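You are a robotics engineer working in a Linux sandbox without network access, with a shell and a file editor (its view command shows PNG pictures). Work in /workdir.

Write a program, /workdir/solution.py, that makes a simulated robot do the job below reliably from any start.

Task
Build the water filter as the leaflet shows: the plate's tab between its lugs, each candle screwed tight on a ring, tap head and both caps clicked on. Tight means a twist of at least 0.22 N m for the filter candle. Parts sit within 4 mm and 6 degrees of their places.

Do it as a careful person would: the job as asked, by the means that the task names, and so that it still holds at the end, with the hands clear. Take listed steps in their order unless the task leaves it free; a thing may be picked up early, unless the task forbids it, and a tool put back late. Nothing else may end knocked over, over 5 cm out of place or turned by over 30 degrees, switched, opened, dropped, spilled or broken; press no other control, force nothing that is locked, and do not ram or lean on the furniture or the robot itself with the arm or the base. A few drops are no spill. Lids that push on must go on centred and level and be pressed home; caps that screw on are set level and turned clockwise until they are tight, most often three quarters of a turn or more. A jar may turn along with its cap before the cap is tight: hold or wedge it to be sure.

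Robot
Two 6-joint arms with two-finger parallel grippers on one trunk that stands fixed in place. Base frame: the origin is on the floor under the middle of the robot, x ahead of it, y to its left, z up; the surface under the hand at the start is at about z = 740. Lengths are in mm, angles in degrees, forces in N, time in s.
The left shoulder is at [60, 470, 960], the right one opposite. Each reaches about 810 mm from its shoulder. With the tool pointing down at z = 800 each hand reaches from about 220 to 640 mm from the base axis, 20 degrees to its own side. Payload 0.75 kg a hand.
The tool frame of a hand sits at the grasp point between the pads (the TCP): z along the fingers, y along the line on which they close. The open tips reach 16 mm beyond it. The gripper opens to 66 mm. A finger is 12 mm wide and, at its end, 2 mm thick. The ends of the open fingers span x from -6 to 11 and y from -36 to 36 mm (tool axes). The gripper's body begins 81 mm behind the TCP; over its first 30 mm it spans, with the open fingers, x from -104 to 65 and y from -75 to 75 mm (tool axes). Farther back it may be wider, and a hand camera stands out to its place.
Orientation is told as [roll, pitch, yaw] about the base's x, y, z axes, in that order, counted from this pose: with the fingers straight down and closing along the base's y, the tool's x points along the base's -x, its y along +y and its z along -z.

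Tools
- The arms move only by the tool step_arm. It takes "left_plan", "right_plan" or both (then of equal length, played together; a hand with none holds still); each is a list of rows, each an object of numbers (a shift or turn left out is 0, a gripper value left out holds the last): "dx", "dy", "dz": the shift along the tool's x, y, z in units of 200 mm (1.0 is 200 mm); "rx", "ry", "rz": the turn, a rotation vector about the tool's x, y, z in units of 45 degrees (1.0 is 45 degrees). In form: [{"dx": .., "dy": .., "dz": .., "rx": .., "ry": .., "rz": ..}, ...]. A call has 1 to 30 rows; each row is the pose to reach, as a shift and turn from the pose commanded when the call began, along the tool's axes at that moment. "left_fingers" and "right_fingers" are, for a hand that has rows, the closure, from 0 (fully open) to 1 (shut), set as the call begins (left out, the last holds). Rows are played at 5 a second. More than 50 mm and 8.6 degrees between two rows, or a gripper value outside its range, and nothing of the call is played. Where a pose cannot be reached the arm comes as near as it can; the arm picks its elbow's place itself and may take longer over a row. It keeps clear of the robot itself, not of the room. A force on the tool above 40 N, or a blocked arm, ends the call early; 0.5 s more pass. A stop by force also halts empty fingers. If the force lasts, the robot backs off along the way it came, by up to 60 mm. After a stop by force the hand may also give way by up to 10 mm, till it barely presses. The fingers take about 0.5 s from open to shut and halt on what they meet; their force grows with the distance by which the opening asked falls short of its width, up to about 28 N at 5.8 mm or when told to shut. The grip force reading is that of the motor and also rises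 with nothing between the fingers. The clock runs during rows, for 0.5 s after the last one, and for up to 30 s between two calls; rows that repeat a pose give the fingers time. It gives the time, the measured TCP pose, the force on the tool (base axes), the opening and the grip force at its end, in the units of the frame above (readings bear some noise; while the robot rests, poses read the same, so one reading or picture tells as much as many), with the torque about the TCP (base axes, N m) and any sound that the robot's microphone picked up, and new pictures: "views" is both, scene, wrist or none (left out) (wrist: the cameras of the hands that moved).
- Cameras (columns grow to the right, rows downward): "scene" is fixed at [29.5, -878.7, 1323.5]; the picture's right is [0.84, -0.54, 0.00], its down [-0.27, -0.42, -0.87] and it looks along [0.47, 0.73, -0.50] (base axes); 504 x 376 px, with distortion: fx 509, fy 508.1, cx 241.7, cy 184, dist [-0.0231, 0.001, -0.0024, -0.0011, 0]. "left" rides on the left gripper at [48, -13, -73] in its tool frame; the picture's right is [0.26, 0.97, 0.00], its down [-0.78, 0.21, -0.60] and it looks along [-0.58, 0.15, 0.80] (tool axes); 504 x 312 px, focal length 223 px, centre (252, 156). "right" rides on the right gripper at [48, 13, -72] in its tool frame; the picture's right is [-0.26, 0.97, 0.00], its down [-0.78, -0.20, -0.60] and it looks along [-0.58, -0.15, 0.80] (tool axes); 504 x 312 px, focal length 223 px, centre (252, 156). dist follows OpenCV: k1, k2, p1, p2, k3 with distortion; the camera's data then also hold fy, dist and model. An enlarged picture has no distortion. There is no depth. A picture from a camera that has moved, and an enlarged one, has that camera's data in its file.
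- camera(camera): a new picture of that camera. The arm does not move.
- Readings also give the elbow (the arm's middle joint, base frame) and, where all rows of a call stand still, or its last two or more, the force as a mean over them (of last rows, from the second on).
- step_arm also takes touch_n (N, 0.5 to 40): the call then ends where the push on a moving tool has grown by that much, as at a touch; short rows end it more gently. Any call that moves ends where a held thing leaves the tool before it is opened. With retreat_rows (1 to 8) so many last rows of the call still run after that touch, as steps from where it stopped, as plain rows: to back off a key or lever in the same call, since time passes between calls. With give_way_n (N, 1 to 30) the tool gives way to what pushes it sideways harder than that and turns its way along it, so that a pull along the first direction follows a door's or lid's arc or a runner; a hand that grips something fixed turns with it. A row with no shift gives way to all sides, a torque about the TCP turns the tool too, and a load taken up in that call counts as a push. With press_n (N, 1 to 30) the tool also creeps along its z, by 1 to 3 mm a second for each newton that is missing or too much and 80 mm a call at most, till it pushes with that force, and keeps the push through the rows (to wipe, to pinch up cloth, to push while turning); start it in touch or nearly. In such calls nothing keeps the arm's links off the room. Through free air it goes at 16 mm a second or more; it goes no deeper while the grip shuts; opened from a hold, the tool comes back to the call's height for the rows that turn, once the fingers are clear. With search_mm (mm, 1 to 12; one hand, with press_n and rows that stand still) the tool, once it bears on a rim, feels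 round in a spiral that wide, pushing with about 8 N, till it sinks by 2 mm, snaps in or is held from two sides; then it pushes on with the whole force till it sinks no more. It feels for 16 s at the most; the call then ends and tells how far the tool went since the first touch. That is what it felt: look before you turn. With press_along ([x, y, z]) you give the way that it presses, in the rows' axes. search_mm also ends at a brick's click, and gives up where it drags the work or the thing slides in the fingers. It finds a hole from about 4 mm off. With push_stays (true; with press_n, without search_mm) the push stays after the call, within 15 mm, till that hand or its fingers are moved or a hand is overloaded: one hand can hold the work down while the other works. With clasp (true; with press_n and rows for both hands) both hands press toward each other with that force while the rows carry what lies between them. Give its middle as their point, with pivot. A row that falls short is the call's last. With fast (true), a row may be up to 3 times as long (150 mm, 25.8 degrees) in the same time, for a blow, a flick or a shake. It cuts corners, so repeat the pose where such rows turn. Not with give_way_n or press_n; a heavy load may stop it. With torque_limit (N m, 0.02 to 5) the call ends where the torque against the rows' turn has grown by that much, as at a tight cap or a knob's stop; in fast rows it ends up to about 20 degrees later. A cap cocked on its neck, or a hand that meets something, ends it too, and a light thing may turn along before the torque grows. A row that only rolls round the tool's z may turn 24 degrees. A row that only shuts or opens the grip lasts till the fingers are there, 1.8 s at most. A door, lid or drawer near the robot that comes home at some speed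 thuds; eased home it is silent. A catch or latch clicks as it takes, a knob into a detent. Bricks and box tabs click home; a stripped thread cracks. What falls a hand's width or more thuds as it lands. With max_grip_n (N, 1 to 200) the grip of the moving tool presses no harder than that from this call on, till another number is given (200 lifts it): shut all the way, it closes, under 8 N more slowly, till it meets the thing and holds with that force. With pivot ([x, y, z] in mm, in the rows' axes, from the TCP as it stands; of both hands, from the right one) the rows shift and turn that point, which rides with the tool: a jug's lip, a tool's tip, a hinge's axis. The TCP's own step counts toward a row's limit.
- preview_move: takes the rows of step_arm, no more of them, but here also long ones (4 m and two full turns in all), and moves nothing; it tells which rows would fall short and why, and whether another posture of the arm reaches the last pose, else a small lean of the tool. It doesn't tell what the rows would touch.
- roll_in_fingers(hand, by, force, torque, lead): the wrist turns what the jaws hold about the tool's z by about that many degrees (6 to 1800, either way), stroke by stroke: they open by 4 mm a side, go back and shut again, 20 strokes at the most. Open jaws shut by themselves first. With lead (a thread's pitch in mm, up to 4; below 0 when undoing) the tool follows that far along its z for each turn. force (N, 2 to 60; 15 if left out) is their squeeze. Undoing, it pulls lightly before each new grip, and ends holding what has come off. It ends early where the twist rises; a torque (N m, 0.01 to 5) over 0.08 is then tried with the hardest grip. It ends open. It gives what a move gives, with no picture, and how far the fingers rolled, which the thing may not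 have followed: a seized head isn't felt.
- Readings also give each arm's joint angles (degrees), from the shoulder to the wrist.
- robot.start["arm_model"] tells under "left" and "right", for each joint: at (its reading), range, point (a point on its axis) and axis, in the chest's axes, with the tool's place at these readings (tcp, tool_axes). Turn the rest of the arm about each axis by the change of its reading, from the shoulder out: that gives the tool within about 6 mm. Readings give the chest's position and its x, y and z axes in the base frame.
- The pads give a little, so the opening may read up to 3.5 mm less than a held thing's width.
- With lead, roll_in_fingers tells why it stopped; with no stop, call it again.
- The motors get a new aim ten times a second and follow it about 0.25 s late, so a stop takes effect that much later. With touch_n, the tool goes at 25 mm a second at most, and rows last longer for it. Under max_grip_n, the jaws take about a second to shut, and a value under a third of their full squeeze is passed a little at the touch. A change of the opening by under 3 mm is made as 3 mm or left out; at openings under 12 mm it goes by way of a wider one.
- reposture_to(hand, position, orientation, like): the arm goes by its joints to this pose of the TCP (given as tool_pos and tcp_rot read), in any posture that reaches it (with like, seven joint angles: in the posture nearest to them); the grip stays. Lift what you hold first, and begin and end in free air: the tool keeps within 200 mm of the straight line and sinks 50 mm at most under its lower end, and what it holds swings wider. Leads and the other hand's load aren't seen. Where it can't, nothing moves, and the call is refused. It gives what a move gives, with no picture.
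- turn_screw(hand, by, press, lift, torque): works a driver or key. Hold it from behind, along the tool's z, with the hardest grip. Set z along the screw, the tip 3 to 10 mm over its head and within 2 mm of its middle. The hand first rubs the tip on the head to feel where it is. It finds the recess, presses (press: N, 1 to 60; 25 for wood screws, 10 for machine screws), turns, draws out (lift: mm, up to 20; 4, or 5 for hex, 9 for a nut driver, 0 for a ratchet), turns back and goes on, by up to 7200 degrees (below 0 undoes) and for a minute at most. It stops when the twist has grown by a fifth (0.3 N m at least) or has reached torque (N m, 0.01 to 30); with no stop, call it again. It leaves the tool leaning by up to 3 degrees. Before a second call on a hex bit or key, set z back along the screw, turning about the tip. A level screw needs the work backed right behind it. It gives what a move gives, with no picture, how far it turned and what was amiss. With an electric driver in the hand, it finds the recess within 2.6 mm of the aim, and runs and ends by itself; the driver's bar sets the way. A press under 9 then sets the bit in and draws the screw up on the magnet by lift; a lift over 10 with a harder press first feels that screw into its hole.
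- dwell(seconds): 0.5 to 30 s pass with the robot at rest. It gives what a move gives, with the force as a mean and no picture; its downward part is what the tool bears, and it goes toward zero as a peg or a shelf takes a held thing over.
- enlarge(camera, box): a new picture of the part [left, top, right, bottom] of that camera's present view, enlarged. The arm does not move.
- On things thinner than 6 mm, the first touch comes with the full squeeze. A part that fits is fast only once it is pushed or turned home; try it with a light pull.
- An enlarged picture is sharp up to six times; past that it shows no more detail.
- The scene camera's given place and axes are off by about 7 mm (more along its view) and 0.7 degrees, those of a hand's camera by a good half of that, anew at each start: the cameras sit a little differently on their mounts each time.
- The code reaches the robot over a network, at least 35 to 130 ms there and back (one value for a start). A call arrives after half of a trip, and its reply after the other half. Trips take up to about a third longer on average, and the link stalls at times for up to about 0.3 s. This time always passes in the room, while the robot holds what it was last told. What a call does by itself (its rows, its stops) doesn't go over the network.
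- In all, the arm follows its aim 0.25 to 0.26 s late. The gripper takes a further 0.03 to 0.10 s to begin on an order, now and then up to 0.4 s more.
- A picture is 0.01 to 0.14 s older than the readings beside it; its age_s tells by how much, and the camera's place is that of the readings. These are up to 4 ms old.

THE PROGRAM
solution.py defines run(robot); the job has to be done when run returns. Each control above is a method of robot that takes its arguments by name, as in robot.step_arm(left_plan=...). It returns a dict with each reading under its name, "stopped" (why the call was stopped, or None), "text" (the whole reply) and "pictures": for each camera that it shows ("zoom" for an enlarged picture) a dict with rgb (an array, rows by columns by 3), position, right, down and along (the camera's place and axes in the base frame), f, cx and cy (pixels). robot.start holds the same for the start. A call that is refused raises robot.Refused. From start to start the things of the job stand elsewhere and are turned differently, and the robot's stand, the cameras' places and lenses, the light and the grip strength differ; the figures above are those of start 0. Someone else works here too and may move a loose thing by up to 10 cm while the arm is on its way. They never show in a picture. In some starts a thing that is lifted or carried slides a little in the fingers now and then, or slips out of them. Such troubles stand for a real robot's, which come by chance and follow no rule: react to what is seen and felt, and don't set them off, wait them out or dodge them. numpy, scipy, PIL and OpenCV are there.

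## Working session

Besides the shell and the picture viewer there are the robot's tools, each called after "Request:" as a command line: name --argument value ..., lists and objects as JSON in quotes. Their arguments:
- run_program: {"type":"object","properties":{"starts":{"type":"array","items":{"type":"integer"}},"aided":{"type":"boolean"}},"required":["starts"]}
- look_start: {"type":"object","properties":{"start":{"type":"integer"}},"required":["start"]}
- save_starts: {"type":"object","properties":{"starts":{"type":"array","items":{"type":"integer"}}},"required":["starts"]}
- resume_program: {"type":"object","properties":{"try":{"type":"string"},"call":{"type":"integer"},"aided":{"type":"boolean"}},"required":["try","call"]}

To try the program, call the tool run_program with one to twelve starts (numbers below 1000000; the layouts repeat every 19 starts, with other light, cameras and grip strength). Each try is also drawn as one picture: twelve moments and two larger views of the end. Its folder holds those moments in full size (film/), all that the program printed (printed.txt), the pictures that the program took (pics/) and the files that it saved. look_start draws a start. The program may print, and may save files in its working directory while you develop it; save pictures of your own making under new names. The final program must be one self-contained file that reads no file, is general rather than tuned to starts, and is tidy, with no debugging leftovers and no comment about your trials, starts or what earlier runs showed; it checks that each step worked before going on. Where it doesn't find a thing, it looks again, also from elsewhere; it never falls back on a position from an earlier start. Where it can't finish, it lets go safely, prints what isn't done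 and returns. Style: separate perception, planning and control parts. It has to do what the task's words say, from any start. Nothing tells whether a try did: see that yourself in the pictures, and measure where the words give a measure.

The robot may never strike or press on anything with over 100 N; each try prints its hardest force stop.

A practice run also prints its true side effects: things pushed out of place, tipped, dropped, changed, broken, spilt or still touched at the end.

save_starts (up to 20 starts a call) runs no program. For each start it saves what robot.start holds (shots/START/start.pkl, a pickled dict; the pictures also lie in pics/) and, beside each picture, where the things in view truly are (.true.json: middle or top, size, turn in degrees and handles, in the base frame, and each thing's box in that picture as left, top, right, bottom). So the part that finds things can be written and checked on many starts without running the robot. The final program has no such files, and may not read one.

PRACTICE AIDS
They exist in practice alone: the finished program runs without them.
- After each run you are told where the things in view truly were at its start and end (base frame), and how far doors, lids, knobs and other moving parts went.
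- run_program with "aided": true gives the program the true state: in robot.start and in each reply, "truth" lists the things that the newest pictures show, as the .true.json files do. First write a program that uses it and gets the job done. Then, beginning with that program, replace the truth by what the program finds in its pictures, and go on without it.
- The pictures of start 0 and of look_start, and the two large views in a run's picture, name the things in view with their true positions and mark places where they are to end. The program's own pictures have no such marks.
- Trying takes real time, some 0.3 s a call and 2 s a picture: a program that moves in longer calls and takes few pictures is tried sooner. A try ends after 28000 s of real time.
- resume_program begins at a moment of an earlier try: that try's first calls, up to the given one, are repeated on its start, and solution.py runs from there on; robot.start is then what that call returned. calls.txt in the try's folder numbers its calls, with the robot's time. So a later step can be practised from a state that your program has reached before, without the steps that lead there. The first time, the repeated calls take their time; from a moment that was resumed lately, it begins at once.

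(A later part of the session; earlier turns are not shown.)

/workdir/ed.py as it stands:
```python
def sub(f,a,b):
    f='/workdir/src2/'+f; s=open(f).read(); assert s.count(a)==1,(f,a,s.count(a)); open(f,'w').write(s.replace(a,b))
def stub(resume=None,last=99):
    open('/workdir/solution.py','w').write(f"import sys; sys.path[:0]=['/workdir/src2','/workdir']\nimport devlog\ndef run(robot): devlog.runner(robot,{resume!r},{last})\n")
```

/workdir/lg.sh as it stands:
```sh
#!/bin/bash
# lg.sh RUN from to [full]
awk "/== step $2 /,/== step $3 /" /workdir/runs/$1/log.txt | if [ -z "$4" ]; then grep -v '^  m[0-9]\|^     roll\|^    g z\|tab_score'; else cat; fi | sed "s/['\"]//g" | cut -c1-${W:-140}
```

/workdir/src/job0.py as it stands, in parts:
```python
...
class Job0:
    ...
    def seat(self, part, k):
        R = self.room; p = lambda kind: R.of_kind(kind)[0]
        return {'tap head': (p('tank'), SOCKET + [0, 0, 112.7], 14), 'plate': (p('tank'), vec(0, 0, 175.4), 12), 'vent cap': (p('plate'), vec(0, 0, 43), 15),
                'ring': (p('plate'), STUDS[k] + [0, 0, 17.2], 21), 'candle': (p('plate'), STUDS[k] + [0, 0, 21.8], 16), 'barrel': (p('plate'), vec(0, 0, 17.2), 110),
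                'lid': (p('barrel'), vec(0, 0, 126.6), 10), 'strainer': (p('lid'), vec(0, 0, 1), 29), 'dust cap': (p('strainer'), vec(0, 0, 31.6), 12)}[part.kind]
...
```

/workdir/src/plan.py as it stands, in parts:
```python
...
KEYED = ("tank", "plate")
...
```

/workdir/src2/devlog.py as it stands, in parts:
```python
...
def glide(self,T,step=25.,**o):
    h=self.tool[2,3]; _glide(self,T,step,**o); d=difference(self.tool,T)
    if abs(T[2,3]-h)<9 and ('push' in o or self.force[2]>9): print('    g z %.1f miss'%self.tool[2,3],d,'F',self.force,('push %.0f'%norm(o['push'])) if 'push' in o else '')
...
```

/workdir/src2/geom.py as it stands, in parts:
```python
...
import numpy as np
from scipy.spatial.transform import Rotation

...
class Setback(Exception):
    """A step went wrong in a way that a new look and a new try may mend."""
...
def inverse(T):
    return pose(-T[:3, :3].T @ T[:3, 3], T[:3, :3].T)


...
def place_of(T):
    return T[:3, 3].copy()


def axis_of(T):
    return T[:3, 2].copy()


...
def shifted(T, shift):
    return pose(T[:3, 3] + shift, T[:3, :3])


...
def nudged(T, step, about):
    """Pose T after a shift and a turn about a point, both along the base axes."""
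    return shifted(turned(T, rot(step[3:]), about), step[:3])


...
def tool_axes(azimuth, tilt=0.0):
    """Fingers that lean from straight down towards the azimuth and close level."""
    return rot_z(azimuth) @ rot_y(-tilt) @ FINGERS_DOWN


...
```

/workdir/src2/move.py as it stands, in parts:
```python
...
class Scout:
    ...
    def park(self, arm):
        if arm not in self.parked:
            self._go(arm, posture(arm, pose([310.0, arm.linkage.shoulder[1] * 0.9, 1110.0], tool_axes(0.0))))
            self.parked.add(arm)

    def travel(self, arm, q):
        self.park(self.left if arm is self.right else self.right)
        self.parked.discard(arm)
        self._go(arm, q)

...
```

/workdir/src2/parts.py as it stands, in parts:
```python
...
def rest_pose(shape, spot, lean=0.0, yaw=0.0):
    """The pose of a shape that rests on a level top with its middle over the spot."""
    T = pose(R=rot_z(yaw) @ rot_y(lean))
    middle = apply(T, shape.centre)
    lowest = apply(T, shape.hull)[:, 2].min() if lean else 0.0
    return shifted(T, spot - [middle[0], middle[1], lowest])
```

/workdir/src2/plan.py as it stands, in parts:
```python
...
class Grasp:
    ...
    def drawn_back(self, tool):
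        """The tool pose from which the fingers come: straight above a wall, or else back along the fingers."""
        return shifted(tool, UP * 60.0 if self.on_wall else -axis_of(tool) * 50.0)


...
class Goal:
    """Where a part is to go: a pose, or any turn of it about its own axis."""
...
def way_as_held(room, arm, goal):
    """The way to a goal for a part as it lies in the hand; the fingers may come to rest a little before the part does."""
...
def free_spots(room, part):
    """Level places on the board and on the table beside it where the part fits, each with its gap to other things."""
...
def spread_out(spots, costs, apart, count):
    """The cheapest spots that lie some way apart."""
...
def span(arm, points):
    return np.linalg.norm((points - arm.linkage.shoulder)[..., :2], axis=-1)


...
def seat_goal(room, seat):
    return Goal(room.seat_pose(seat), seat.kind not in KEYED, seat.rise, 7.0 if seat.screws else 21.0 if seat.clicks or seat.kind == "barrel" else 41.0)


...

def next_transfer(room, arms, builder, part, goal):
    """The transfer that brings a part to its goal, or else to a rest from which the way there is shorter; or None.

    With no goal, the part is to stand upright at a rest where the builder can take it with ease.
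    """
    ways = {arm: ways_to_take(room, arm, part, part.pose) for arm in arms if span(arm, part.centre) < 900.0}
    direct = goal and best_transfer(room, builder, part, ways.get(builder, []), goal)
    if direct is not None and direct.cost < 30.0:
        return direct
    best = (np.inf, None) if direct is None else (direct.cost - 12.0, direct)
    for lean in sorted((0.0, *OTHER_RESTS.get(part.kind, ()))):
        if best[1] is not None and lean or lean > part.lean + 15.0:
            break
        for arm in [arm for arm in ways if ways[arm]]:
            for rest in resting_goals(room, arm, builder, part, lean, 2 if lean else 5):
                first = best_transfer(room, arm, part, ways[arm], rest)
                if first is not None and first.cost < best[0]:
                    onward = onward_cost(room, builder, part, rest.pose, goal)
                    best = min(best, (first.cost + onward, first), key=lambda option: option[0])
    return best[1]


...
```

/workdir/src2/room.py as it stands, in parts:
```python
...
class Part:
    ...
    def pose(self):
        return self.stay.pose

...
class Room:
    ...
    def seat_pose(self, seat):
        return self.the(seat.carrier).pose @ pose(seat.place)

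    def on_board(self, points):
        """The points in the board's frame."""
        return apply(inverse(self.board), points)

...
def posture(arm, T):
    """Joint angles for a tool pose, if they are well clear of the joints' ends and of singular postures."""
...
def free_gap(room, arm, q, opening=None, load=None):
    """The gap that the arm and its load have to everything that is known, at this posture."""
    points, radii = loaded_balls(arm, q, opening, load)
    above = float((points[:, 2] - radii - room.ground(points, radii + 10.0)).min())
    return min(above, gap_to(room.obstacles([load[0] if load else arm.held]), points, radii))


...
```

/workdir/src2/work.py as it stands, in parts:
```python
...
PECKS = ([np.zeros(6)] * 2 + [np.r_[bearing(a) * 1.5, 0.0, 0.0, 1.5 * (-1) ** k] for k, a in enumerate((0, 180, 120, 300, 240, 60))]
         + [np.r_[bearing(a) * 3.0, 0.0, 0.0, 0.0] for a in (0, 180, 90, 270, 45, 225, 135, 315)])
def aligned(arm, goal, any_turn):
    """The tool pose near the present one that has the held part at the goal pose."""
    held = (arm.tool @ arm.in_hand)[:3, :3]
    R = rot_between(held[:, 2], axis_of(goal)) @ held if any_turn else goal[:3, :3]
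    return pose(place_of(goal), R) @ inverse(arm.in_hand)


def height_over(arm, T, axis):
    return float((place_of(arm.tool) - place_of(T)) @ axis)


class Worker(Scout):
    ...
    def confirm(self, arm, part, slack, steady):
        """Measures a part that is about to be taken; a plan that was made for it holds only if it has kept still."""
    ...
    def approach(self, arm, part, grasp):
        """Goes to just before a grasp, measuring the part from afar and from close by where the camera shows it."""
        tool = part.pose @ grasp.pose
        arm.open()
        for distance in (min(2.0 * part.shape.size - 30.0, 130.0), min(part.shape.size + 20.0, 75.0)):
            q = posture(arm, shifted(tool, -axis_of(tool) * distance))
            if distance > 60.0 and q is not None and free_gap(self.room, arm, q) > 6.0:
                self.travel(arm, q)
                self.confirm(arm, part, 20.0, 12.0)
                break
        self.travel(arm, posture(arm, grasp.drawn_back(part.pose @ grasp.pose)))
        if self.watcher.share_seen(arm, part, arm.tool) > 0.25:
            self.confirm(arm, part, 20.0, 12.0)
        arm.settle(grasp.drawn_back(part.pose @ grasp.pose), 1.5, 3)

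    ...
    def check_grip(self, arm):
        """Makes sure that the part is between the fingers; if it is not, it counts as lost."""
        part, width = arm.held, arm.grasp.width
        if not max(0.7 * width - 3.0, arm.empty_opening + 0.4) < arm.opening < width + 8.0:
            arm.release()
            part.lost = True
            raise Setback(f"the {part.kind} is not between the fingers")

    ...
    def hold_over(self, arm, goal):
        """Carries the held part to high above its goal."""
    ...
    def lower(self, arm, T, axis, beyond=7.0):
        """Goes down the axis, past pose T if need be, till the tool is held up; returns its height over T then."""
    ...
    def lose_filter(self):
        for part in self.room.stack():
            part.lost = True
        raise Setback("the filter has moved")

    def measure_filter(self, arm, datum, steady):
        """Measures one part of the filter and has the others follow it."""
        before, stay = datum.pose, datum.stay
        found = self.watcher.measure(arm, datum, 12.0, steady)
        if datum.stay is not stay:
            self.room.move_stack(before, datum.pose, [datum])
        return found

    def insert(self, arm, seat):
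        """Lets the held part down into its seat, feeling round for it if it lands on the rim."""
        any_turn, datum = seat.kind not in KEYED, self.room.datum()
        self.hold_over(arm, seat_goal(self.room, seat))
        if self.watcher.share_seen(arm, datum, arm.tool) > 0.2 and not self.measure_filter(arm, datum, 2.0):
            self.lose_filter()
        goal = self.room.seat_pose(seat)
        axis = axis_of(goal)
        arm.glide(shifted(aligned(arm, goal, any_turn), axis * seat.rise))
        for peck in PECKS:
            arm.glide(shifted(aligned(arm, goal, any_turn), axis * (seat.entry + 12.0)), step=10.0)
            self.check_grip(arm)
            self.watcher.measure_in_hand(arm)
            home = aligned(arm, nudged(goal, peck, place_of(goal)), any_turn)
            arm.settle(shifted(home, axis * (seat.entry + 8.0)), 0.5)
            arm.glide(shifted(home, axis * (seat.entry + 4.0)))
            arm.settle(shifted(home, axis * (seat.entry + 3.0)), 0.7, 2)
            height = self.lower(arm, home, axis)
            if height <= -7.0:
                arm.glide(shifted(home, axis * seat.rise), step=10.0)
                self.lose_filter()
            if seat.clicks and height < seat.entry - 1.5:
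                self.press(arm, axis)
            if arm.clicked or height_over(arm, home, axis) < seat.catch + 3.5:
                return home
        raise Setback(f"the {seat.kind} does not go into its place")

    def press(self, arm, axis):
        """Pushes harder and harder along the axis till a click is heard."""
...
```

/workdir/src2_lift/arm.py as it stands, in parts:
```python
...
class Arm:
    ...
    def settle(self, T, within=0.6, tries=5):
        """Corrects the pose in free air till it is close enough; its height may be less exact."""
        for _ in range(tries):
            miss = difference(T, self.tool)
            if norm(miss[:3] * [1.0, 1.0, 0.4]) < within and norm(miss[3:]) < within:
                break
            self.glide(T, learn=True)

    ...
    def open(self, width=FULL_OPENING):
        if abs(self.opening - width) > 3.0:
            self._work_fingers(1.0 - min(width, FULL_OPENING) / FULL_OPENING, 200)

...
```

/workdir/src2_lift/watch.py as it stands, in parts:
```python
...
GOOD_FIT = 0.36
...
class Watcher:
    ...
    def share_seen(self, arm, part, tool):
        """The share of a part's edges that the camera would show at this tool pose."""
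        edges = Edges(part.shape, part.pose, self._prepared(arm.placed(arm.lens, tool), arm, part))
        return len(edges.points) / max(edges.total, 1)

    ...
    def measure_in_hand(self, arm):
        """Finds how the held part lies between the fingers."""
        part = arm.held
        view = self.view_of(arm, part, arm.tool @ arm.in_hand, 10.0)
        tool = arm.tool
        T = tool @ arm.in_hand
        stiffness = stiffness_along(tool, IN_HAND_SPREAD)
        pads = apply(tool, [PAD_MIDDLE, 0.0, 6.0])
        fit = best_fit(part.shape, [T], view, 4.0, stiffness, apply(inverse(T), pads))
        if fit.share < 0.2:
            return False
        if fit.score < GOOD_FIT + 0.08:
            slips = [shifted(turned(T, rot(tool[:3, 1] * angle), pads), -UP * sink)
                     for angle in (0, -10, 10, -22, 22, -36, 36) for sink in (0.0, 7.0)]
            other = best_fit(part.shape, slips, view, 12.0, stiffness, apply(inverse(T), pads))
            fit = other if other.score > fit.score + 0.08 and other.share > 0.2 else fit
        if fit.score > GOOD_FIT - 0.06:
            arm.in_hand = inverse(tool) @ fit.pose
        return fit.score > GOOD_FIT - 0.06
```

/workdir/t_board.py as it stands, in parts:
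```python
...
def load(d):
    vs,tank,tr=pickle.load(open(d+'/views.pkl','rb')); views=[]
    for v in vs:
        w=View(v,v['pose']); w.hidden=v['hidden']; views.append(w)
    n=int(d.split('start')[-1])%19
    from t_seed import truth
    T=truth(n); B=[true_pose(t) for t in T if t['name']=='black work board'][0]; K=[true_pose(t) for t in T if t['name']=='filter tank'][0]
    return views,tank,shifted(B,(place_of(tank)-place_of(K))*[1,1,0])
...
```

```bash
cd /workdir; python3 - <<'EOF'
from ed import *
sub('work.py','''        tool = part.pose @ grasp.pose
        arm.open()
        for distance in (min(2.0 * part.shape.size - 30.0, 130.0), min(part.shape.size + 20.0, 75.0)):
            q = posture(arm, shifted(tool, -axis_of(tool) * distance))
            if distance > 60.0 and q is not None and free_gap(self.room, arm, q) > 6.0:
                self.travel(arm, q)
                self.confirm(arm, part, 20.0, 12.0)
                break
        self.travel(arm, posture(arm, grasp.drawn_back(part.pose @ grasp.pose)))
        if self.watcher.share_seen(arm, part, arm.tool) > 0.25:
            self.confirm(arm, part, 20.0, 12.0)
''','''        tool, slack = part.pose @ grasp.pose, 20.0
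        arm.open()
        for distance in (min(2.0 * part.shape.size - 30.0, 130.0), min(part.shape.size + 20.0, 75.0)):
            q = posture(arm, shifted(tool, -axis_of(tool) * distance))
            if distance > 60.0 and q is not None and free_gap(self.room, arm, q) > 6.0:
                self.travel(arm, q)
                self.confirm(arm, part, slack, 0.6 * slack)
                slack = 10.0
                break
        self.travel(arm, posture(arm, grasp.drawn_back(part.pose @ grasp.pose)))
        if self.watcher.share_seen(arm, part, arm.tool) > 0.25:
            self.confirm(arm, part, slack, 0.6 * slack)
''')
sub('work.py','''    def insert(self, arm, seat):
        """Lets the held part down into its seat, feeling round for it if it lands on the rim."""
        any_turn, datum = seat.kind not in KEYED, self.room.datum()
        self.hold_over(arm, seat_goal(self.room, seat))
        if self.watcher.share_seen(arm, datum, arm.tool) > 0.2 and not self.measure_filter(arm, datum, 2.0):
            self.lose_filter()
        goal = self.room.seat_pose(seat)
        axis = axis_of(goal)
        arm.glide(shifted(aligned(arm, goal, any_turn), axis * seat.rise))
        for peck in PECKS:
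            arm.glide(shifted(aligned(arm, goal, any_turn), axis * (seat.entry + 12.0)), step=10.0)
            self.check_grip(arm)
            self.watcher.measure_in_hand(arm)
            home = aligned(arm, nudged(goal, peck, place_of(goal)), any_turn)
            arm.settle(shifted(home, axis * (seat.entry + 8.0)), 0.5)
            arm.glide(shifted(home, axis * (seat.entry + 4.0)))
            arm.settle(shifted(home, axis * (seat.entry + 3.0)), 0.7, 2)
            height = self.lower(arm, home, axis)
            if height <= -7.0:
                arm.glide(shifted(home, axis * seat.rise), step=10.0)
                self.lose_filter()
            if seat.clicks and height < seat.entry - 1.5:
                self.press(arm, axis)
            if arm.clicked or height_over(arm, home, axis) < seat.catch + 3.5:
                return home
        raise Setback(f"the {seat.kind} does not go into its place")
''','''    def gauge(self, arm):
        """Measures a clear part in the hand over the dark board, against which alone its rim shows well."""
        for goal in dark_goals(self.room, arm, arm.held):
            if way_as_held(self.room, arm, goal) is not None and self.hold_over(arm, goal):
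                return

    def hover(self, arm, seat):
        """Brings the held part to high over its seat, and makes sure of where the filter stands."""
        datum, clear = self.room.datum(), arm.held.shape.clear
        if clear:
            self.gauge(arm)
        self.hold_over(arm, seat_goal(self.room, seat))
        if self.watcher.share_seen(arm, datum, arm.tool) > 0.2 and not self.measure_filter(arm, datum, 4.0 if clear else 2.0):
            self.lose_filter()
        goal = self.room.seat_pose(seat)
        arm.settle(shifted(aligned(arm, goal, seat.kind not in KEYED), axis_of(goal) * seat.rise), 1.5, 2)

    def peck(self, arm, seat, offset):
        """Lets the held part down once, at an offset from its seat; returns the tool's home pose if it has gone in."""
        goal, any_turn = self.room.seat_pose(seat), seat.kind not in KEYED
        axis = axis_of(goal)
        arm.glide(shifted(aligned(arm, goal, any_turn), axis * (seat.entry + 12.0)), step=10.0)
        self.check_grip(arm)
        self.watcher.measure_in_hand(arm)
        home = aligned(arm, nudged(goal, offset, place_of(goal)), any_turn)
        arm.settle(shifted(home, axis * (seat.entry + 8.0)), 0.5)
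        arm.glide(shifted(home, axis * (seat.entry + 4.0)))
        arm.settle(shifted(home, axis * (seat.entry + 3.0)), 0.7, 2)
        height = self.lower(arm, home, axis)
        if height <= -7.0:
            self.lose_filter()
        if seat.clicks and height < seat.entry - 1.5:
            self.press(arm, axis)
        return home if arm.clicked or height_over(arm, home, axis) < seat.catch + 3.5 else None

    def lift_out(self, arm, seat):
        """Lifts the held part straight up till it is clear of the filter."""
        left = seat.rise - (place_of(arm.tool @ arm.in_hand) - place_of(self.room.seat_pose(seat)))[2]
        arm.glide(shifted(arm.tool, UP * max(left, 5.0)), step=10.0)

    def insert(self, arm, seat):
        """Lets the held part down into its seat, feeling round for it if it lands on the rim."""
        self.hover(arm, seat)
        try:
            for offset in PECKS:
                home = self.peck(arm, seat, offset)
                if home is not None:
                    return home
                if arm.held.shape.clear:
                    self.lift_out(arm, seat)
                    self.hover(arm, seat)
            raise Setback(f"the {seat.kind} does not go into its place")
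        except Setback:
            if arm.held is not None:
                self.lift_out(arm, seat)
            raise
''')
sub('plan.py','''def next_transfer(room''','''def dark_goals(room, arm, part):
    """Goals on the board with as much bare board round them as there is."""
    spots, gaps = free_spots(room, part)
    insets = (BOARD_HALF - np.abs(room.on_board(spots)[:, :2])).min(1)
    costs = np.maximum(span(arm, spots), 450.0) - 2.0 * np.minimum(insets, 130.0) - 2.0 * gaps
    return [Goal(rest_pose(part.shape, spots[k]), True) for k in spread_out(spots, costs, 50.0, 5) if insets[k] > 0.0]


def next_transfer(room''')
sub('watch.py','''        if fit.score > GOOD_FIT - 0.06:
            arm.in_hand = inverse(tool) @ fit.pose
        return fit.score > GOOD_FIT - 0.06''','''        found = fit.score > (GOOD_FIT + 0.2 if part.shape.clear else GOOD_FIT - 0.06)
        if found:
            arm.in_hand = inverse(tool) @ fit.pose
        return found''')
sub('move.py','pose([310.0, arm.linkage.shoulder[1] * 0.9, 1110.0], tool_axes(0.0))','pose([295.0, arm.linkage.shoulder[1] * 0.9, 1140.0], tool_axes(0.0))')
EOF
cat > build.py <<'EOF'
"""Joins src2 into one file."""
import re,sys
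ORDER='geom shapes parts fing find calib kin arm room plan haul watch move work job'.split()
out=[];extra=[]
for m in ORDER:
    s=open(f'/workdir/src2/{m}.py').read()
    s=re.sub(r'^from \w+ import \*\n','',s,flags=re.M)
    if m!='geom':
        extra+=re.findall(r'^(?:from|import) .*\n',s,flags=re.M); s=re.sub(r'^(?:from|import) .*\n','',s,flags=re.M)
    out.append(s.strip('\n'))
text='\n\n\n'.join(out)+'\n'
text=text.replace('from scipy.spatial.transform',''.join(sorted(set(extra)))+'from scipy.spatial.transform',1)
open(sys.argv[1] if len(sys.argv)>1 else '/workdir/final.py','w').write(text)
EOF
python3 build.py; wc final.py; python3 -c "
import final,pickle,numpy as np
from final import *
s=pickle.load(open('shots/0/start.pkl','rb'))
class R: start=s
for side in ('left','right'):
    a=Arm(R,side); print(posture(a,pose([295.0, a.linkage.shoulder[1] * 0.9, 1140.0], tool_axes(0.0))))
"; python3 -m pyflakes final.py 2>&1 | head; python3 -c "
from ed import *; stub(None,99)"
```

```text
  2615  15887 128201 final.py
[ 11.3122768  -20.6550339   95.59473631  -0.         105.06029759
  11.3122768 ]
[ 11.30758811 -20.64485345  95.59020737   0.         105.05464609
  11.30758811]
python3.13: No module named pyflakes
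```

Request:
run_program --starts '[21,22,29,26]' --aided true

```text
start 21: the program ran to its end; ended at 2492 s after 1457 calls; force stops 0; side effects: none; picture: runs/041_start21/film.png
truly, at the start (base frame, mm): filter tank middle [585.0, 96.0, 848.0], turned -89.0 degrees; candle plate middle [620.0, 302.0, 780.0], turned -89.0 degrees; sealing ring middle [502.0, -21.0, 762.0], turned -89.0 degrees; sealing ring middle [503.0, -91.0, 762.0], turned -89.0 degrees; sealing ring middle [505.0, -161.0, 762.0], turned -89.0 degrees; filter barrel middle [678.0, -117.0, 819.0], turned 40.0 degrees; filter lid middle [475.0, 521.0, 765.0], turned 71.0 degrees; strainer cup middle [658.0, 491.0, 773.0], turned -22.0 degrees; filter candle middle [699.0, -288.0, 776.0], turned -162.0 degrees; filter candle middle [588.0, -274.0, 803.0], turned -89.0 degrees; filter candle middle [493.0, -276.0, 803.0], turned -89.0 degrees; dust cap middle [434.0, 277.0, 760.0], turned -89.0 degrees; tap head middle [442.0, 188.0, 766.0], turned -89.0 degrees; vent cap middle [459.0, -68.0, 761.0], turned 30.0 degrees
truly, at the end (base frame, mm): filter tank middle [439.0, -480.0, 836.0], turned 171.0 degrees; candle plate middle [433.0, -511.0, 944.0], turned 169.0 degrees; filter barrel middle [432.0, -520.0, 1000.0], turned -71.0 degrees; filter lid middle [433.0, -520.0, 1074.0], turned -132.0 degrees; strainer cup middle [434.0, -521.0, 1082.0], turned -135.0 degrees; filter candle middle [396.0, -490.0, 989.0], turned -3.0 degrees; filter candle middle [423.0, -565.0, 989.0], turned 57.0 degrees; filter candle middle [475.0, -505.0, 989.0], turned -143.0 degrees; dust cap middle [434.0, -521.0, 1101.0], turned -172.0 degrees; tap head middle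 [453.0, -392.0, 868.0], turned -129.0 degrees
While placing the tank: the candle is not where it was.
While fitting the tap head: the filter has moved.
While fitting the barrel: the barrel does not sit right.
While fitting the barrel: the right arm has no free way.
END 17

start 22: the program ran to its end; ended at 475 s after 199 calls; force stops 0; side effects: none; picture: runs/041_start22/film.png
truly, at the start (base frame, mm): filter tank middle [468.0, 66.0, 848.0], turned -92.0 degrees; candle plate middle [514.0, 270.0, 780.0], turned -92.0 degrees; sealing ring middle [378.0, -46.0, 762.0], turned -92.0 degrees; sealing ring middle [376.0, -116.0, 762.0], turned -92.0 degrees; sealing ring middle [374.0, -186.0, 762.0], turned -92.0 degrees; filter barrel middle [571.0, -178.0, 819.0], turned -5.0 degrees; filter lid middle [343.0, 486.0, 765.0], turned 175.0 degrees; strainer cup middle [558.0, 459.0, 773.0], turned 24.0 degrees; filter candle middle [546.0, -306.0, 803.0], turned -92.0 degrees; filter candle middle [451.0, -303.0, 803.0], turned -92.0 degrees; filter candle middle [371.0, -322.0, 776.0], turned -115.0 degrees; dust cap middle [327.0, 255.0, 760.0], turned -92.0 degrees; tap head middle [329.0, 165.0, 766.0], turned -92.0 degrees; vent cap middle [307.0, -79.0, 761.0], turned -92.0 degrees; black work board middle [437.0, 67.0, 754.0], turned -92.0 degrees
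truly, at the end (base frame, mm): filter tank middle [468.0, 66.0, 848.0], turned -92.0 degrees; candle plate middle [514.0, 270.0, 780.0], turned -92.0 degrees; sealing ring middle [378.0, -46.0, 762.0], turned -92.0 degrees; sealing ring middle [376.0, -116.0, 762.0], turned -92.0 degrees; sealing ring middle [374.0, -186.0, 762.0], turned -92.0 degrees; filter barrel middle [571.0, -174.0, 819.0], turned -2.0 degrees; filter lid middle [343.0, 486.0, 765.0], turned 175.0 degrees; strainer cup middle [558.0, 459.0, 773.0], turned 24.0 degrees; filter candle middle [546.0, -306.0, 803.0], turned -92.0 degrees; filter candle middle [451.0, -303.0, 803.0], turned -92.0 degrees; filter candle middle [284.0, -679.0, 791.0], turned -45.0 degrees; dust cap middle [327.0, 255.0, 760.0], turned -92.0 degrees; tap head middle [329.0, 165.0, 766.0], turned -92.0 degrees; vent cap middle [307.0, -79.0, 761.0], turned -92.0 degrees
While placing the tank: the right arm has no free way.
While placing the tank: the right arm has no free way.
While placing the tank: the right arm has no free way.
While placing the tank: the right arm has no free way.
While placing the tank: the right arm has no free way.
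While placing the tank: the right arm has no free way.
While placing the tank: the right arm has no free way.
While placing the tank: the right arm has no free way.
END 3

start 29: the program ran to its end; ended at 3060 s after 1784 calls; force stops 3, the hardest at 60 N; side effects: none; picture: runs/041_start29/film.png
truly, at the start (base frame, mm): filter tank middle [594.0, 90.0, 848.0], turned -90.0 degrees; candle plate middle [633.0, 295.0, 780.0], turned -90.0 degrees; sealing ring middle [508.0, -25.0, 762.0], turned -90.0 degrees; sealing ring middle [508.0, -95.0, 762.0], turned -90.0 degrees; sealing ring middle [509.0, -165.0, 762.0], turned -90.0 degrees; filter barrel middle [656.0, -135.0, 819.0], turned 158.0 degrees; filter lid middle [465.0, 507.0, 766.0], turned 163.0 degrees; strainer cup middle [685.0, 507.0, 773.0], turned 39.0 degrees; filter candle middle [684.0, -280.0, 803.0], turned -90.0 degrees; filter candle middle [596.0, -296.0, 776.0], turned 76.0 degrees; filter candle middle [494.0, -280.0, 803.0], turned -90.0 degrees; dust cap middle [447.0, 274.0, 760.0], turned -90.0 degrees; tap head middle [452.0, 184.0, 766.0], turned -90.0 degrees; vent cap middle [438.0, -61.0, 761.0], turned -90.0 degrees; black work board middle [563.0, 90.0, 754.0], turned -90.0 degrees
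truly, at the end (base frame, mm): filter tank middle [465.0, -487.0, 837.0], turned 154.0 degrees; candle plate middle [454.0, -515.0, 944.0], turned 154.0 degrees; sealing ring middle [495.0, -520.0, 935.0], turned 41.0 degrees; filter barrel middle [455.0, -523.0, 1008.0], turned 169.0 degrees; filter lid middle [465.0, 507.0, 766.0], turned 163.0 degrees; strainer cup middle [685.0, 507.0, 773.0], turned 39.0 degrees; filter candle middle [430.0, -564.0, 989.0], turned 117.0 degrees; filter candle middle [424.0, -485.0, 989.0], turned 42.0 degrees; filter candle middle [496.0, -519.0, 989.0], turned -137.0 degrees; dust cap middle [447.0, 274.0, 760.0], turned -90.0 degrees; tap head middle [505.0, -406.0, 868.0], turned 116.0 degrees; vent cap middle [450.0, -523.0, 971.0], turned -143.0 degrees
While fitting the tap head: the tap head is not where it was.
While fitting the tap head: the filter has moved.
While fitting the tap head: the right arm stopped: stopped in row 11 (right hand): the force on the tool passed its limit at 43 N (the readings are from after the stop); the commanded pose is now the measured one.
While fitting the tap head: the right arm stopped: stopped in row 6 (right hand): the force on the tool passed its limit at 46 N (the readings are from after the stop); the commanded pose is now the measured one.
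While fitting the tap head: the right arm stopped: stopped in

start 26: the program ran to its end; ended at 2134 s after 1202 calls; force stops 0; side effects: none; picture: runs/041_start26/film.png
truly, at the start (base frame, mm): filter tank middle [587.0, 35.0, 848.0], turned -88.0 degrees; candle plate middle [618.0, 241.0, 780.0], turned -88.0 degrees; sealing ring middle [505.0, -84.0, 762.0], turned -88.0 degrees; sealing ring middle [508.0, -154.0, 762.0], turned -88.0 degrees; sealing ring middle [511.0, -224.0, 762.0], turned -88.0 degrees; filter barrel middle [644.0, -178.0, 819.0], turned -88.0 degrees; filter lid middle [462.0, 360.0, 766.0], turned -88.0 degrees; strainer cup middle [681.0, 495.0, 765.0], turned -177.0 degrees; filter candle middle [692.0, -305.0, 776.0], turned 57.0 degrees; filter candle middle [595.0, -335.0, 803.0], turned -88.0 degrees; filter candle middle [500.0, -339.0, 803.0], turned -88.0 degrees; dust cap middle [457.0, 205.0, 760.0], turned 118.0 degrees; tap head middle [442.0, 124.0, 766.0], turned -88.0 degrees; vent cap middle [457.0, -122.0, 761.0], turned 87.0 degrees; black work board middle [555.0, 33.0, 754.0], turned -88.0 degrees
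truly, at the end (base frame, mm): filter tank middle [453.0, -542.0, 836.0], turned -32.0 degrees; candle plate middle [470.0, -518.0, 944.0], turned -34.0 degrees; filter barrel middle [476.0, -511.0, 1000.0], turned -74.0 degrees; filter lid middle [477.0, -512.0, 1074.0], turned -137.0 degrees; strainer cup middle [478.0, -512.0, 1082.0], turned 176.0 degrees; filter candle middle [501.0, -472.0, 989.0], turned 166.0 degrees; filter candle middle [495.0, -552.0, 989.0], turned -132.0 degrees; filter candle middle [429.0, -507.0, 989.0], turned -144.0 degrees; dust cap middle [478.0, -512.0, 1101.0], turned 56.0 degrees; tap head middle [405.0, -617.0, 869.0], turned -41.0 degrees; vent cap middle [475.0, -510.0, 971.0], turned 36.0 degrees
While fitting the tap head: the tap head is not where it was.
END 17
```

```bash
cd /workdir; ./lg.sh 041_start22 3 4 1 | tail -40 | head -30; echo; ./lg.sh 041_start29 4 5 | cut -c1-200 | head -70
```

```text
 < lower 2.2 0s
 > review (barrel, [569.0 -182.7 752.3 lean 0.1 yaw 2.2])
  m61 barrel 0.77/0.83 d [-0.5 -0.3  0.  -0.  -0.  -0.2] 0.1s
  m62 barrel 0.74/0.82 d [-0.1 -0.1  0.2  0.   0.  -3.3] 0.1s
  m63 candle 0.77/0.62 d [ 0.5 -0.2  0.1  0.  -0.  -0.1] 0.0s
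 < next_transfer (right, 2.4, (wall, 90, 0), False) 5s
 > take_hold (right, barrel, (wall, 90, 0), [568.6 -183.0 752.1 lean 0.0 yaw 1.7], call, 167)
  m64 barrel 0.75/0.46 d [ 0.   0.4  0.5 -0.1  0.2  0. ] 0.1s
  m65 barrel 0.74/0.36 d [ 0.2  0.2  0.2 -0.   0.1  0. ] 0.1s
 < take_hold (open, 1.0) 0s
  m66 hand barrel 0.71/0.29 d [-5.1  2.3 -1.1 -0.3  1.4  1.6] 0.1s
 > set_down (right, [233.2 -841.5 740.0 lean 0.0 yaw 0.0])
While placing the tank: the right arm has no free way.
 > put_away right
 > set_down (right, [292.8 -853.6 740.0 lean 0.0 yaw 0.0])
While placing the tank: the right arm has no free way.
 > put_away right
 > set_down (right, [292.8 -853.6 740.0 lean 0.0 yaw 0.0])
While placing the tank: the right arm has no free way.
 > put_away right
 > set_down (right, [292.8 -853.6 740.0 lean 0.0 yaw 0.0])
While placing the tank: the right arm has no free way.
 > put_away right
 > set_down (right, [292.8 -853.6 740.0 lean 0.0 yaw 0.0])
While placing the tank: the right arm has no free way.
 > put_away right
 > set_down (right, [292.8 -853.6 740.0 lean 0.0 yaw 0.0])
While placing the tank: the right arm has no free way.
 > put_away right
 > set_down (right, [292.8 -853.6 740.0 lean 0.0 yaw 0.0])

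== step 4 fitting the tap head call 356 t 93.0
 > review (tap head, [447.4 180.1 751.8 lean 0.0 yaw 0.4])
 < next_transfer (left, 9.5, (top, 13.5, 10), False) 4s
 > take_hold (left, tap head, (top, 13.5, 10), [447.6 180.2 751.8 lean 0.0 yaw 0.4], call, 360)
 < take_hold (open, 27.4) 0s
 > set_down (left, [413.9 22.9 752.0 lean 0.0 yaw 0.0])
 < lower -0.6 0s
 > review (tap head, [414.6 21.5 752.0 lean 0.0 yaw -14.8])
 < next_transfer (right, 14.1, (top, 13.5, 20), True) 1s
 > take_hold (right, tap head, (top, 13.5, 20), [414.2 22.5 751.9 lean 0.0 yaw -14.8], call, 385)
While fitting the tap head: the tap head is not where it was.
 < identify (tap head, True, 1, [483.3 69.1 752.0 lean 0.0 yaw 0.0], [484.2 67.7 751.8 lean 0.0 yaw 0.4]) 1s
 > review (tap head, [484.2 67.7 751.8 lean 0.0 yaw 0.4])
 < next_transfer (left, 5.4, (top, 13.5, 20), False) 11s
 > take_hold (left, tap head, (top, 13.5, 20), [484.0 67.4 751.9 lean 0.0 yaw 0.4], call, 404)
 < take_hold (open, 27.3) 0s
 > set_down (left, [413.9 -17.1 752.0 lean 0.0 yaw 0.0])
 < lower -0.4 0s
 > review (tap head, [416.6 -20.3 752.0 lean 0.0 yaw -15.1])
 < next_transfer (right, 12.7, (top, 13.5, 20), True) 1s
 > take_hold (right, tap head, (top, 13.5, 20), [415.3 -18.9 752.0 lean 0.0 yaw -15.1], call, 428)
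 < take_hold (open, 27.2) 0s
While fitting the tap head: the filter has moved.
 > put_away right
 > set_down (right, [413.9 -367.1 740.0 lean 0.0 yaw 0.0])
While fitting the tap head: the right arm stopped: stopped in row 11 (right hand): the force on the tool passed its limit at 43 N (the readi
 > put_away right
 > set_down (right, [413.9 -367.1 740.0 lean 0.0 yaw 0.0])
While fitting the tap head: the right arm stopped: stopped in row 6 (right hand): the force on the tool passed its limit at 46 N (the readin
 > put_away right
 > set_down (right, [413.9 -367.1 740.0 lean 0.0 yaw 0.0])
While fitting the tap head: the right arm stopped: stopped in row 6 (right hand): the force on the tool passed its limit at 60 N (the readin
 > put_away right
 > set_down (right, [413.9 -367.1 740.0 lean 0.0 yaw 0.0])
 < lower -1.3 0s
 < identify (tank, True, 1, [437.5 -523.8 740.0 lean 0.0 yaw 64.0], [441.8 -525.3 739.8 lean 0.0 yaw 64.1]) 1s
 > review (tap head, [414.8 -362.8 740.0 lean 0.0 yaw -59.9])
 < next_transfer (right, 10.4, (top, 13.5, -10), True) 1s
 > take_hold (right, tap head, (top, 13.5, -10), [414.3 -363.3 739.8 lean 0.0 yaw -59.9], call, 480)
 < take_hold (open, 27.3) 0s
 < lower 4.8 0s
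 < press (True, [heard: snap]) 0s
 < sits_well (SEATED, tap head, True, True, [0.1 -0.6 0.6 lean 0.4 yaw 149.9]) 0s
== step 5 fitting the plate call 517 t 129.0
```

```bash
cd /workdir; for s in 21 29 26; do ./lg.sh 041_start$s 4 5 1 | grep -B3 -A3 "tank 0\." | head -24; echo; done; ./lg.sh 041_start26 4 5 1 | tail -22
```

```text
 < take_hold (open, 27.2) 0s
  m133 hand tap head 0.65/0.71 d [ 1.8  1.6 -0.2  0.6 -0.5  0. ] 0.1s
  m134 hand tap head 0.56/0.71 d [ 0.3  0.1 -0.1  0.1 -0.6 -0.1] 0.1s
  m135 tank 0.27/0.49 d [ 0.3  0.2  0.2 -0.   0.1  0.6] 0.1s
While fitting the tap head: the filter has moved.
 > put_away right
 > set_down (right, [420.2 -188.2 752.0 lean 0.0 yaw 0.0])
--
 < take_hold (open, 27.2) 0s
  m144 hand tap head 0.47/0.71 d [ 0.2 -0.8 -0.  -0.9  0.1  0. ] 0.1s
  m145 hand tap head 0.50/0.71 d [-0.3  0.4 -0.1  0.8  0.5  0. ] 0.1s
  m146 tank 0.51/0.22 d [-0.5  0.3 -0.6 -0.   0.4 -0.3] 0.1s
  m147 hand tap head 0.50/0.71 d [-0.1 -0.  -0.  -0.1  0.1  0. ] 0.1s
    g z 887.7 miss [ 0.3  0.4  1.8  0.1 -0.5  0.1] F [ 6.8  3.3 13.2] 
    g z 886.8 miss [ 0.5  0.4  5.9  0.1 -0.7 -0.3] F [ 2.2  2.9 16.9] 
--
    g z 883.1 miss [-0.3 -0.3 -2.8 -0.  -0.   0.1] F [ 3.9  2.9 18.3] push 9
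 < press (True, [heard: snap]) 0s
  m148 tap head 0.51/1.00 d [-0.5 -0.4  0.9  0.  -0.8  0. ] 0.1s
  m149 tank 0.64/0.68 d [ 0.1 -0.4  0.5 -0.1  0.2  0.5] 0.1s
  m150 tap head 0.64/1.00 d [-1.1  0.7  0.2  0.1  1.2 -0. ] 0.2s
  m151 tank 0.56/0.30 d [-0.2 -0.3 -0.3 -0.1  0.1 -0. ] 0.1s
 < sits_well (SEATED, tap head, True, True, [0.3 -0.1 1.0 lean 0.4 yaw -121.0]) 0s
== step 5 fitting the plate call 513 t 121.0

 < take_hold (open, 27.2) 0s
  m130 hand tap head 0.67/0.69 d [ 2.3  1.2 -0.   0.8 -0.4 -0.4] 0.1s
  m131 hand tap head 0.54/0.69 d [-0.1  0.1 -0.1  0.1  0.2  0. ] 0.1s
  m132 tank 0.23/0.49 d [-0.1  0.3  0.6 -0.1  0.2  1.8] 0.1s
While fitting the tap head: the filter has moved.
 > put_away right
 > set_down (right, [413.9 -367.1 740.0 lean 0.0 yaw 0.0])
--
 < take_hold (open, 27.3) 0s
  m143 hand tap head 0.53/0.72 d [-1.1  0.8 -0.3  0.4  0.7  0. ] 0.1s
  m144 hand tap head 0.52/0.72 d [-0.1  0.  -0.1  0.2  0.   0. ] 0.1s
  m145 tank 0.47/0.24 d [-0.6  0.1 -0.2 -0.1  0.2 -0.1] 0.1s
  m146 hand tap head 0.57/0.72 d [-0.1 -0.   0.1 -0.   0.2  0.1] 0.1s
    g z 889.9 miss [ 0.4  0.7  3.6  0.  -0.2  0.2] F [ 0.2  0.  10.3] 
    g z 888.1 miss [ 0.5  0.7  4.3  0.1 -0.1  0.1] F [ 0.   2.6 11.7] 
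--
    g z 882.2 miss [-0.2  0.1 -3.4 -0.1  0.3  0.2] F [-6.  -0.3 14.5] push 9
 < press (True, [heard: snap]) 0s
  m147 tap head 0.50/1.00 d [-0.  -0.9  0.4  0.  -0.   0. ] 0.1s
  m148 tank 0.60/0.70 d [-0.4 -0.   0.5 -0.1  0.3  0.2] 0.1s
  m149 tap head 0.68/0.44 d [ 0.   0.9 -0.2  0.7 -0.4  0. ] 0.2s
  m150 tank 0.69/0.34 d [-0.2  0.1 -0.5  0.1  0.1 -0.2] 0.1s
 < sits_well (SEATED, tap head, True, True, [0.1 -0.6 0.6 lean 0.4 yaw 149.9]) 0s
== step 5 fitting the plate call 517 t 129.0

 < take_hold (open, 27.3) 0s
  m158 hand tap head 0.51/0.66 d [-0.2 -0.2 -0.2 -0.4  0.2  0. ] 0.0s
  m159 hand tap head 0.51/0.66 d [ 0.1  0.1 -0.3  0.2 -0.1  0. ] 0.1s
  m160 tank 0.59/0.38 d [ 0.2 -1.   0.  -0.1  0.  -0.3] 0.1s
  m161 hand tap head 0.49/0.66 d [-0.  -0.1  0.  -0.3  0.1  0. ] 0.1s
    g z 890.9 miss [ 0.4  0.2  3.1 -0.2 -0.3 -0.1] F [-0.6  0.2 10.4] 
 < lower 8.3 0s
--
    g z 883.7 miss [-0.2 -0.1 -3.2 -0.1  0.4  0.6] F [-1.5 -0.4 16.8] push 12
 < press (True, [heard: snap]) 0s
  m162 tap head 0.56/0.71 d [-0.5 -1.6  0.4 -0.1  1.   0. ] 0.2s
  m163 tank 0.54/0.51 d [-0.8 -0.6 -0.6  0.   0.3 -0.1] 0.1s
  m164 tap head 0.50/0.92 d [ 1.5  1.7  0.8  0.2 -0.8  0. ] 0.2s
  m165 tank 0.59/0.56 d [ 0.5  0.3  0.6  0.2 -0.1 -0.1] 0.1s
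 < sits_well (SEATED, tap head, True, True, [-0.2 0.7 1.3 lean 0.5 yaw -179.6]) 0s
== step 5 fitting the plate call 472 t 123.0

 < identify (tap head, True, 1, [420.1 -93.0 752.0 lean 0.0 yaw 0.0], [420.2 -92.5 751.9 lean 0.1 yaw -0.1]) 1s
 > review (tap head, [420.2 -92.5 751.9 lean 0.1 yaw -0.1])
  m156 tap head 0.66/1.00 d [ 0.6  0.3 -0.3  0.1 -0.1 -0. ] 0.1s
 < next_transfer (right, 9.9, (top, 13.5, 0), True) 1s
 > take_hold (right, tap head, (top, 13.5, 0), [420.7 -92.4 751.9 lean 0.0 yaw -0.1], call, 437)
  m157 tap head 0.62/1.00 d [-0.4 -0.4 -0.1 -0.1  0.1  0. ] 0.1s
 < take_hold (open, 27.3) 0s
  m158 hand tap head 0.51/0.66 d [-0.2 -0.2 -0.2 -0.4  0.2  0. ] 0.0s
  m159 hand tap head 0.51/0.66 d [ 0.1  0.1 -0.3  0.2 -0.1  0. ] 0.1s
  m160 tank 0.59/0.38 d [ 0.2 -1.   0.  -0.1  0.  -0.3] 0.1s
  m161 hand tap head 0.49/0.66 d [-0.  -0.1  0.  -0.3  0.1  0. ] 0.1s
    g z 890.9 miss [ 0.4  0.2  3.1 -0.2 -0.3 -0.1] F [-0.6  0.2 10.4] 
 < lower 8.3 0s
    g z 887.9 miss [-0.3  0.  -2.1 -0.2  0.1  0. ] F [ 3.3 -2.  15.7] push 9
    g z 883.7 miss [-0.2 -0.1 -3.2 -0.1  0.4  0.6] F [-1.5 -0.4 16.8] push 12
 < press (True, [heard: snap]) 0s
  m162 tap head 0.56/0.71 d [-0.5 -1.6  0.4 -0.1  1.   0. ] 0.2s
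  m163 tank 0.54/0.51 d [-0.8 -0.6 -0.6  0.   0.3 -0.1] 0.1s
  m164 tap head 0.50/0.92 d [ 1.5  1.7  0.8  0.2 -0.8  0. ] 0.2s
  m165 tank 0.59/0.56 d [ 0.5  0.3  0.6  0.2 -0.1 -0.1] 0.1s
 < sits_well (SEATED, tap head, True, True, [-0.2 0.7 1.3 lean 0.5 yaw -179.6]) 0s
== step 5 fitting the plate call 472 t 123.0
```

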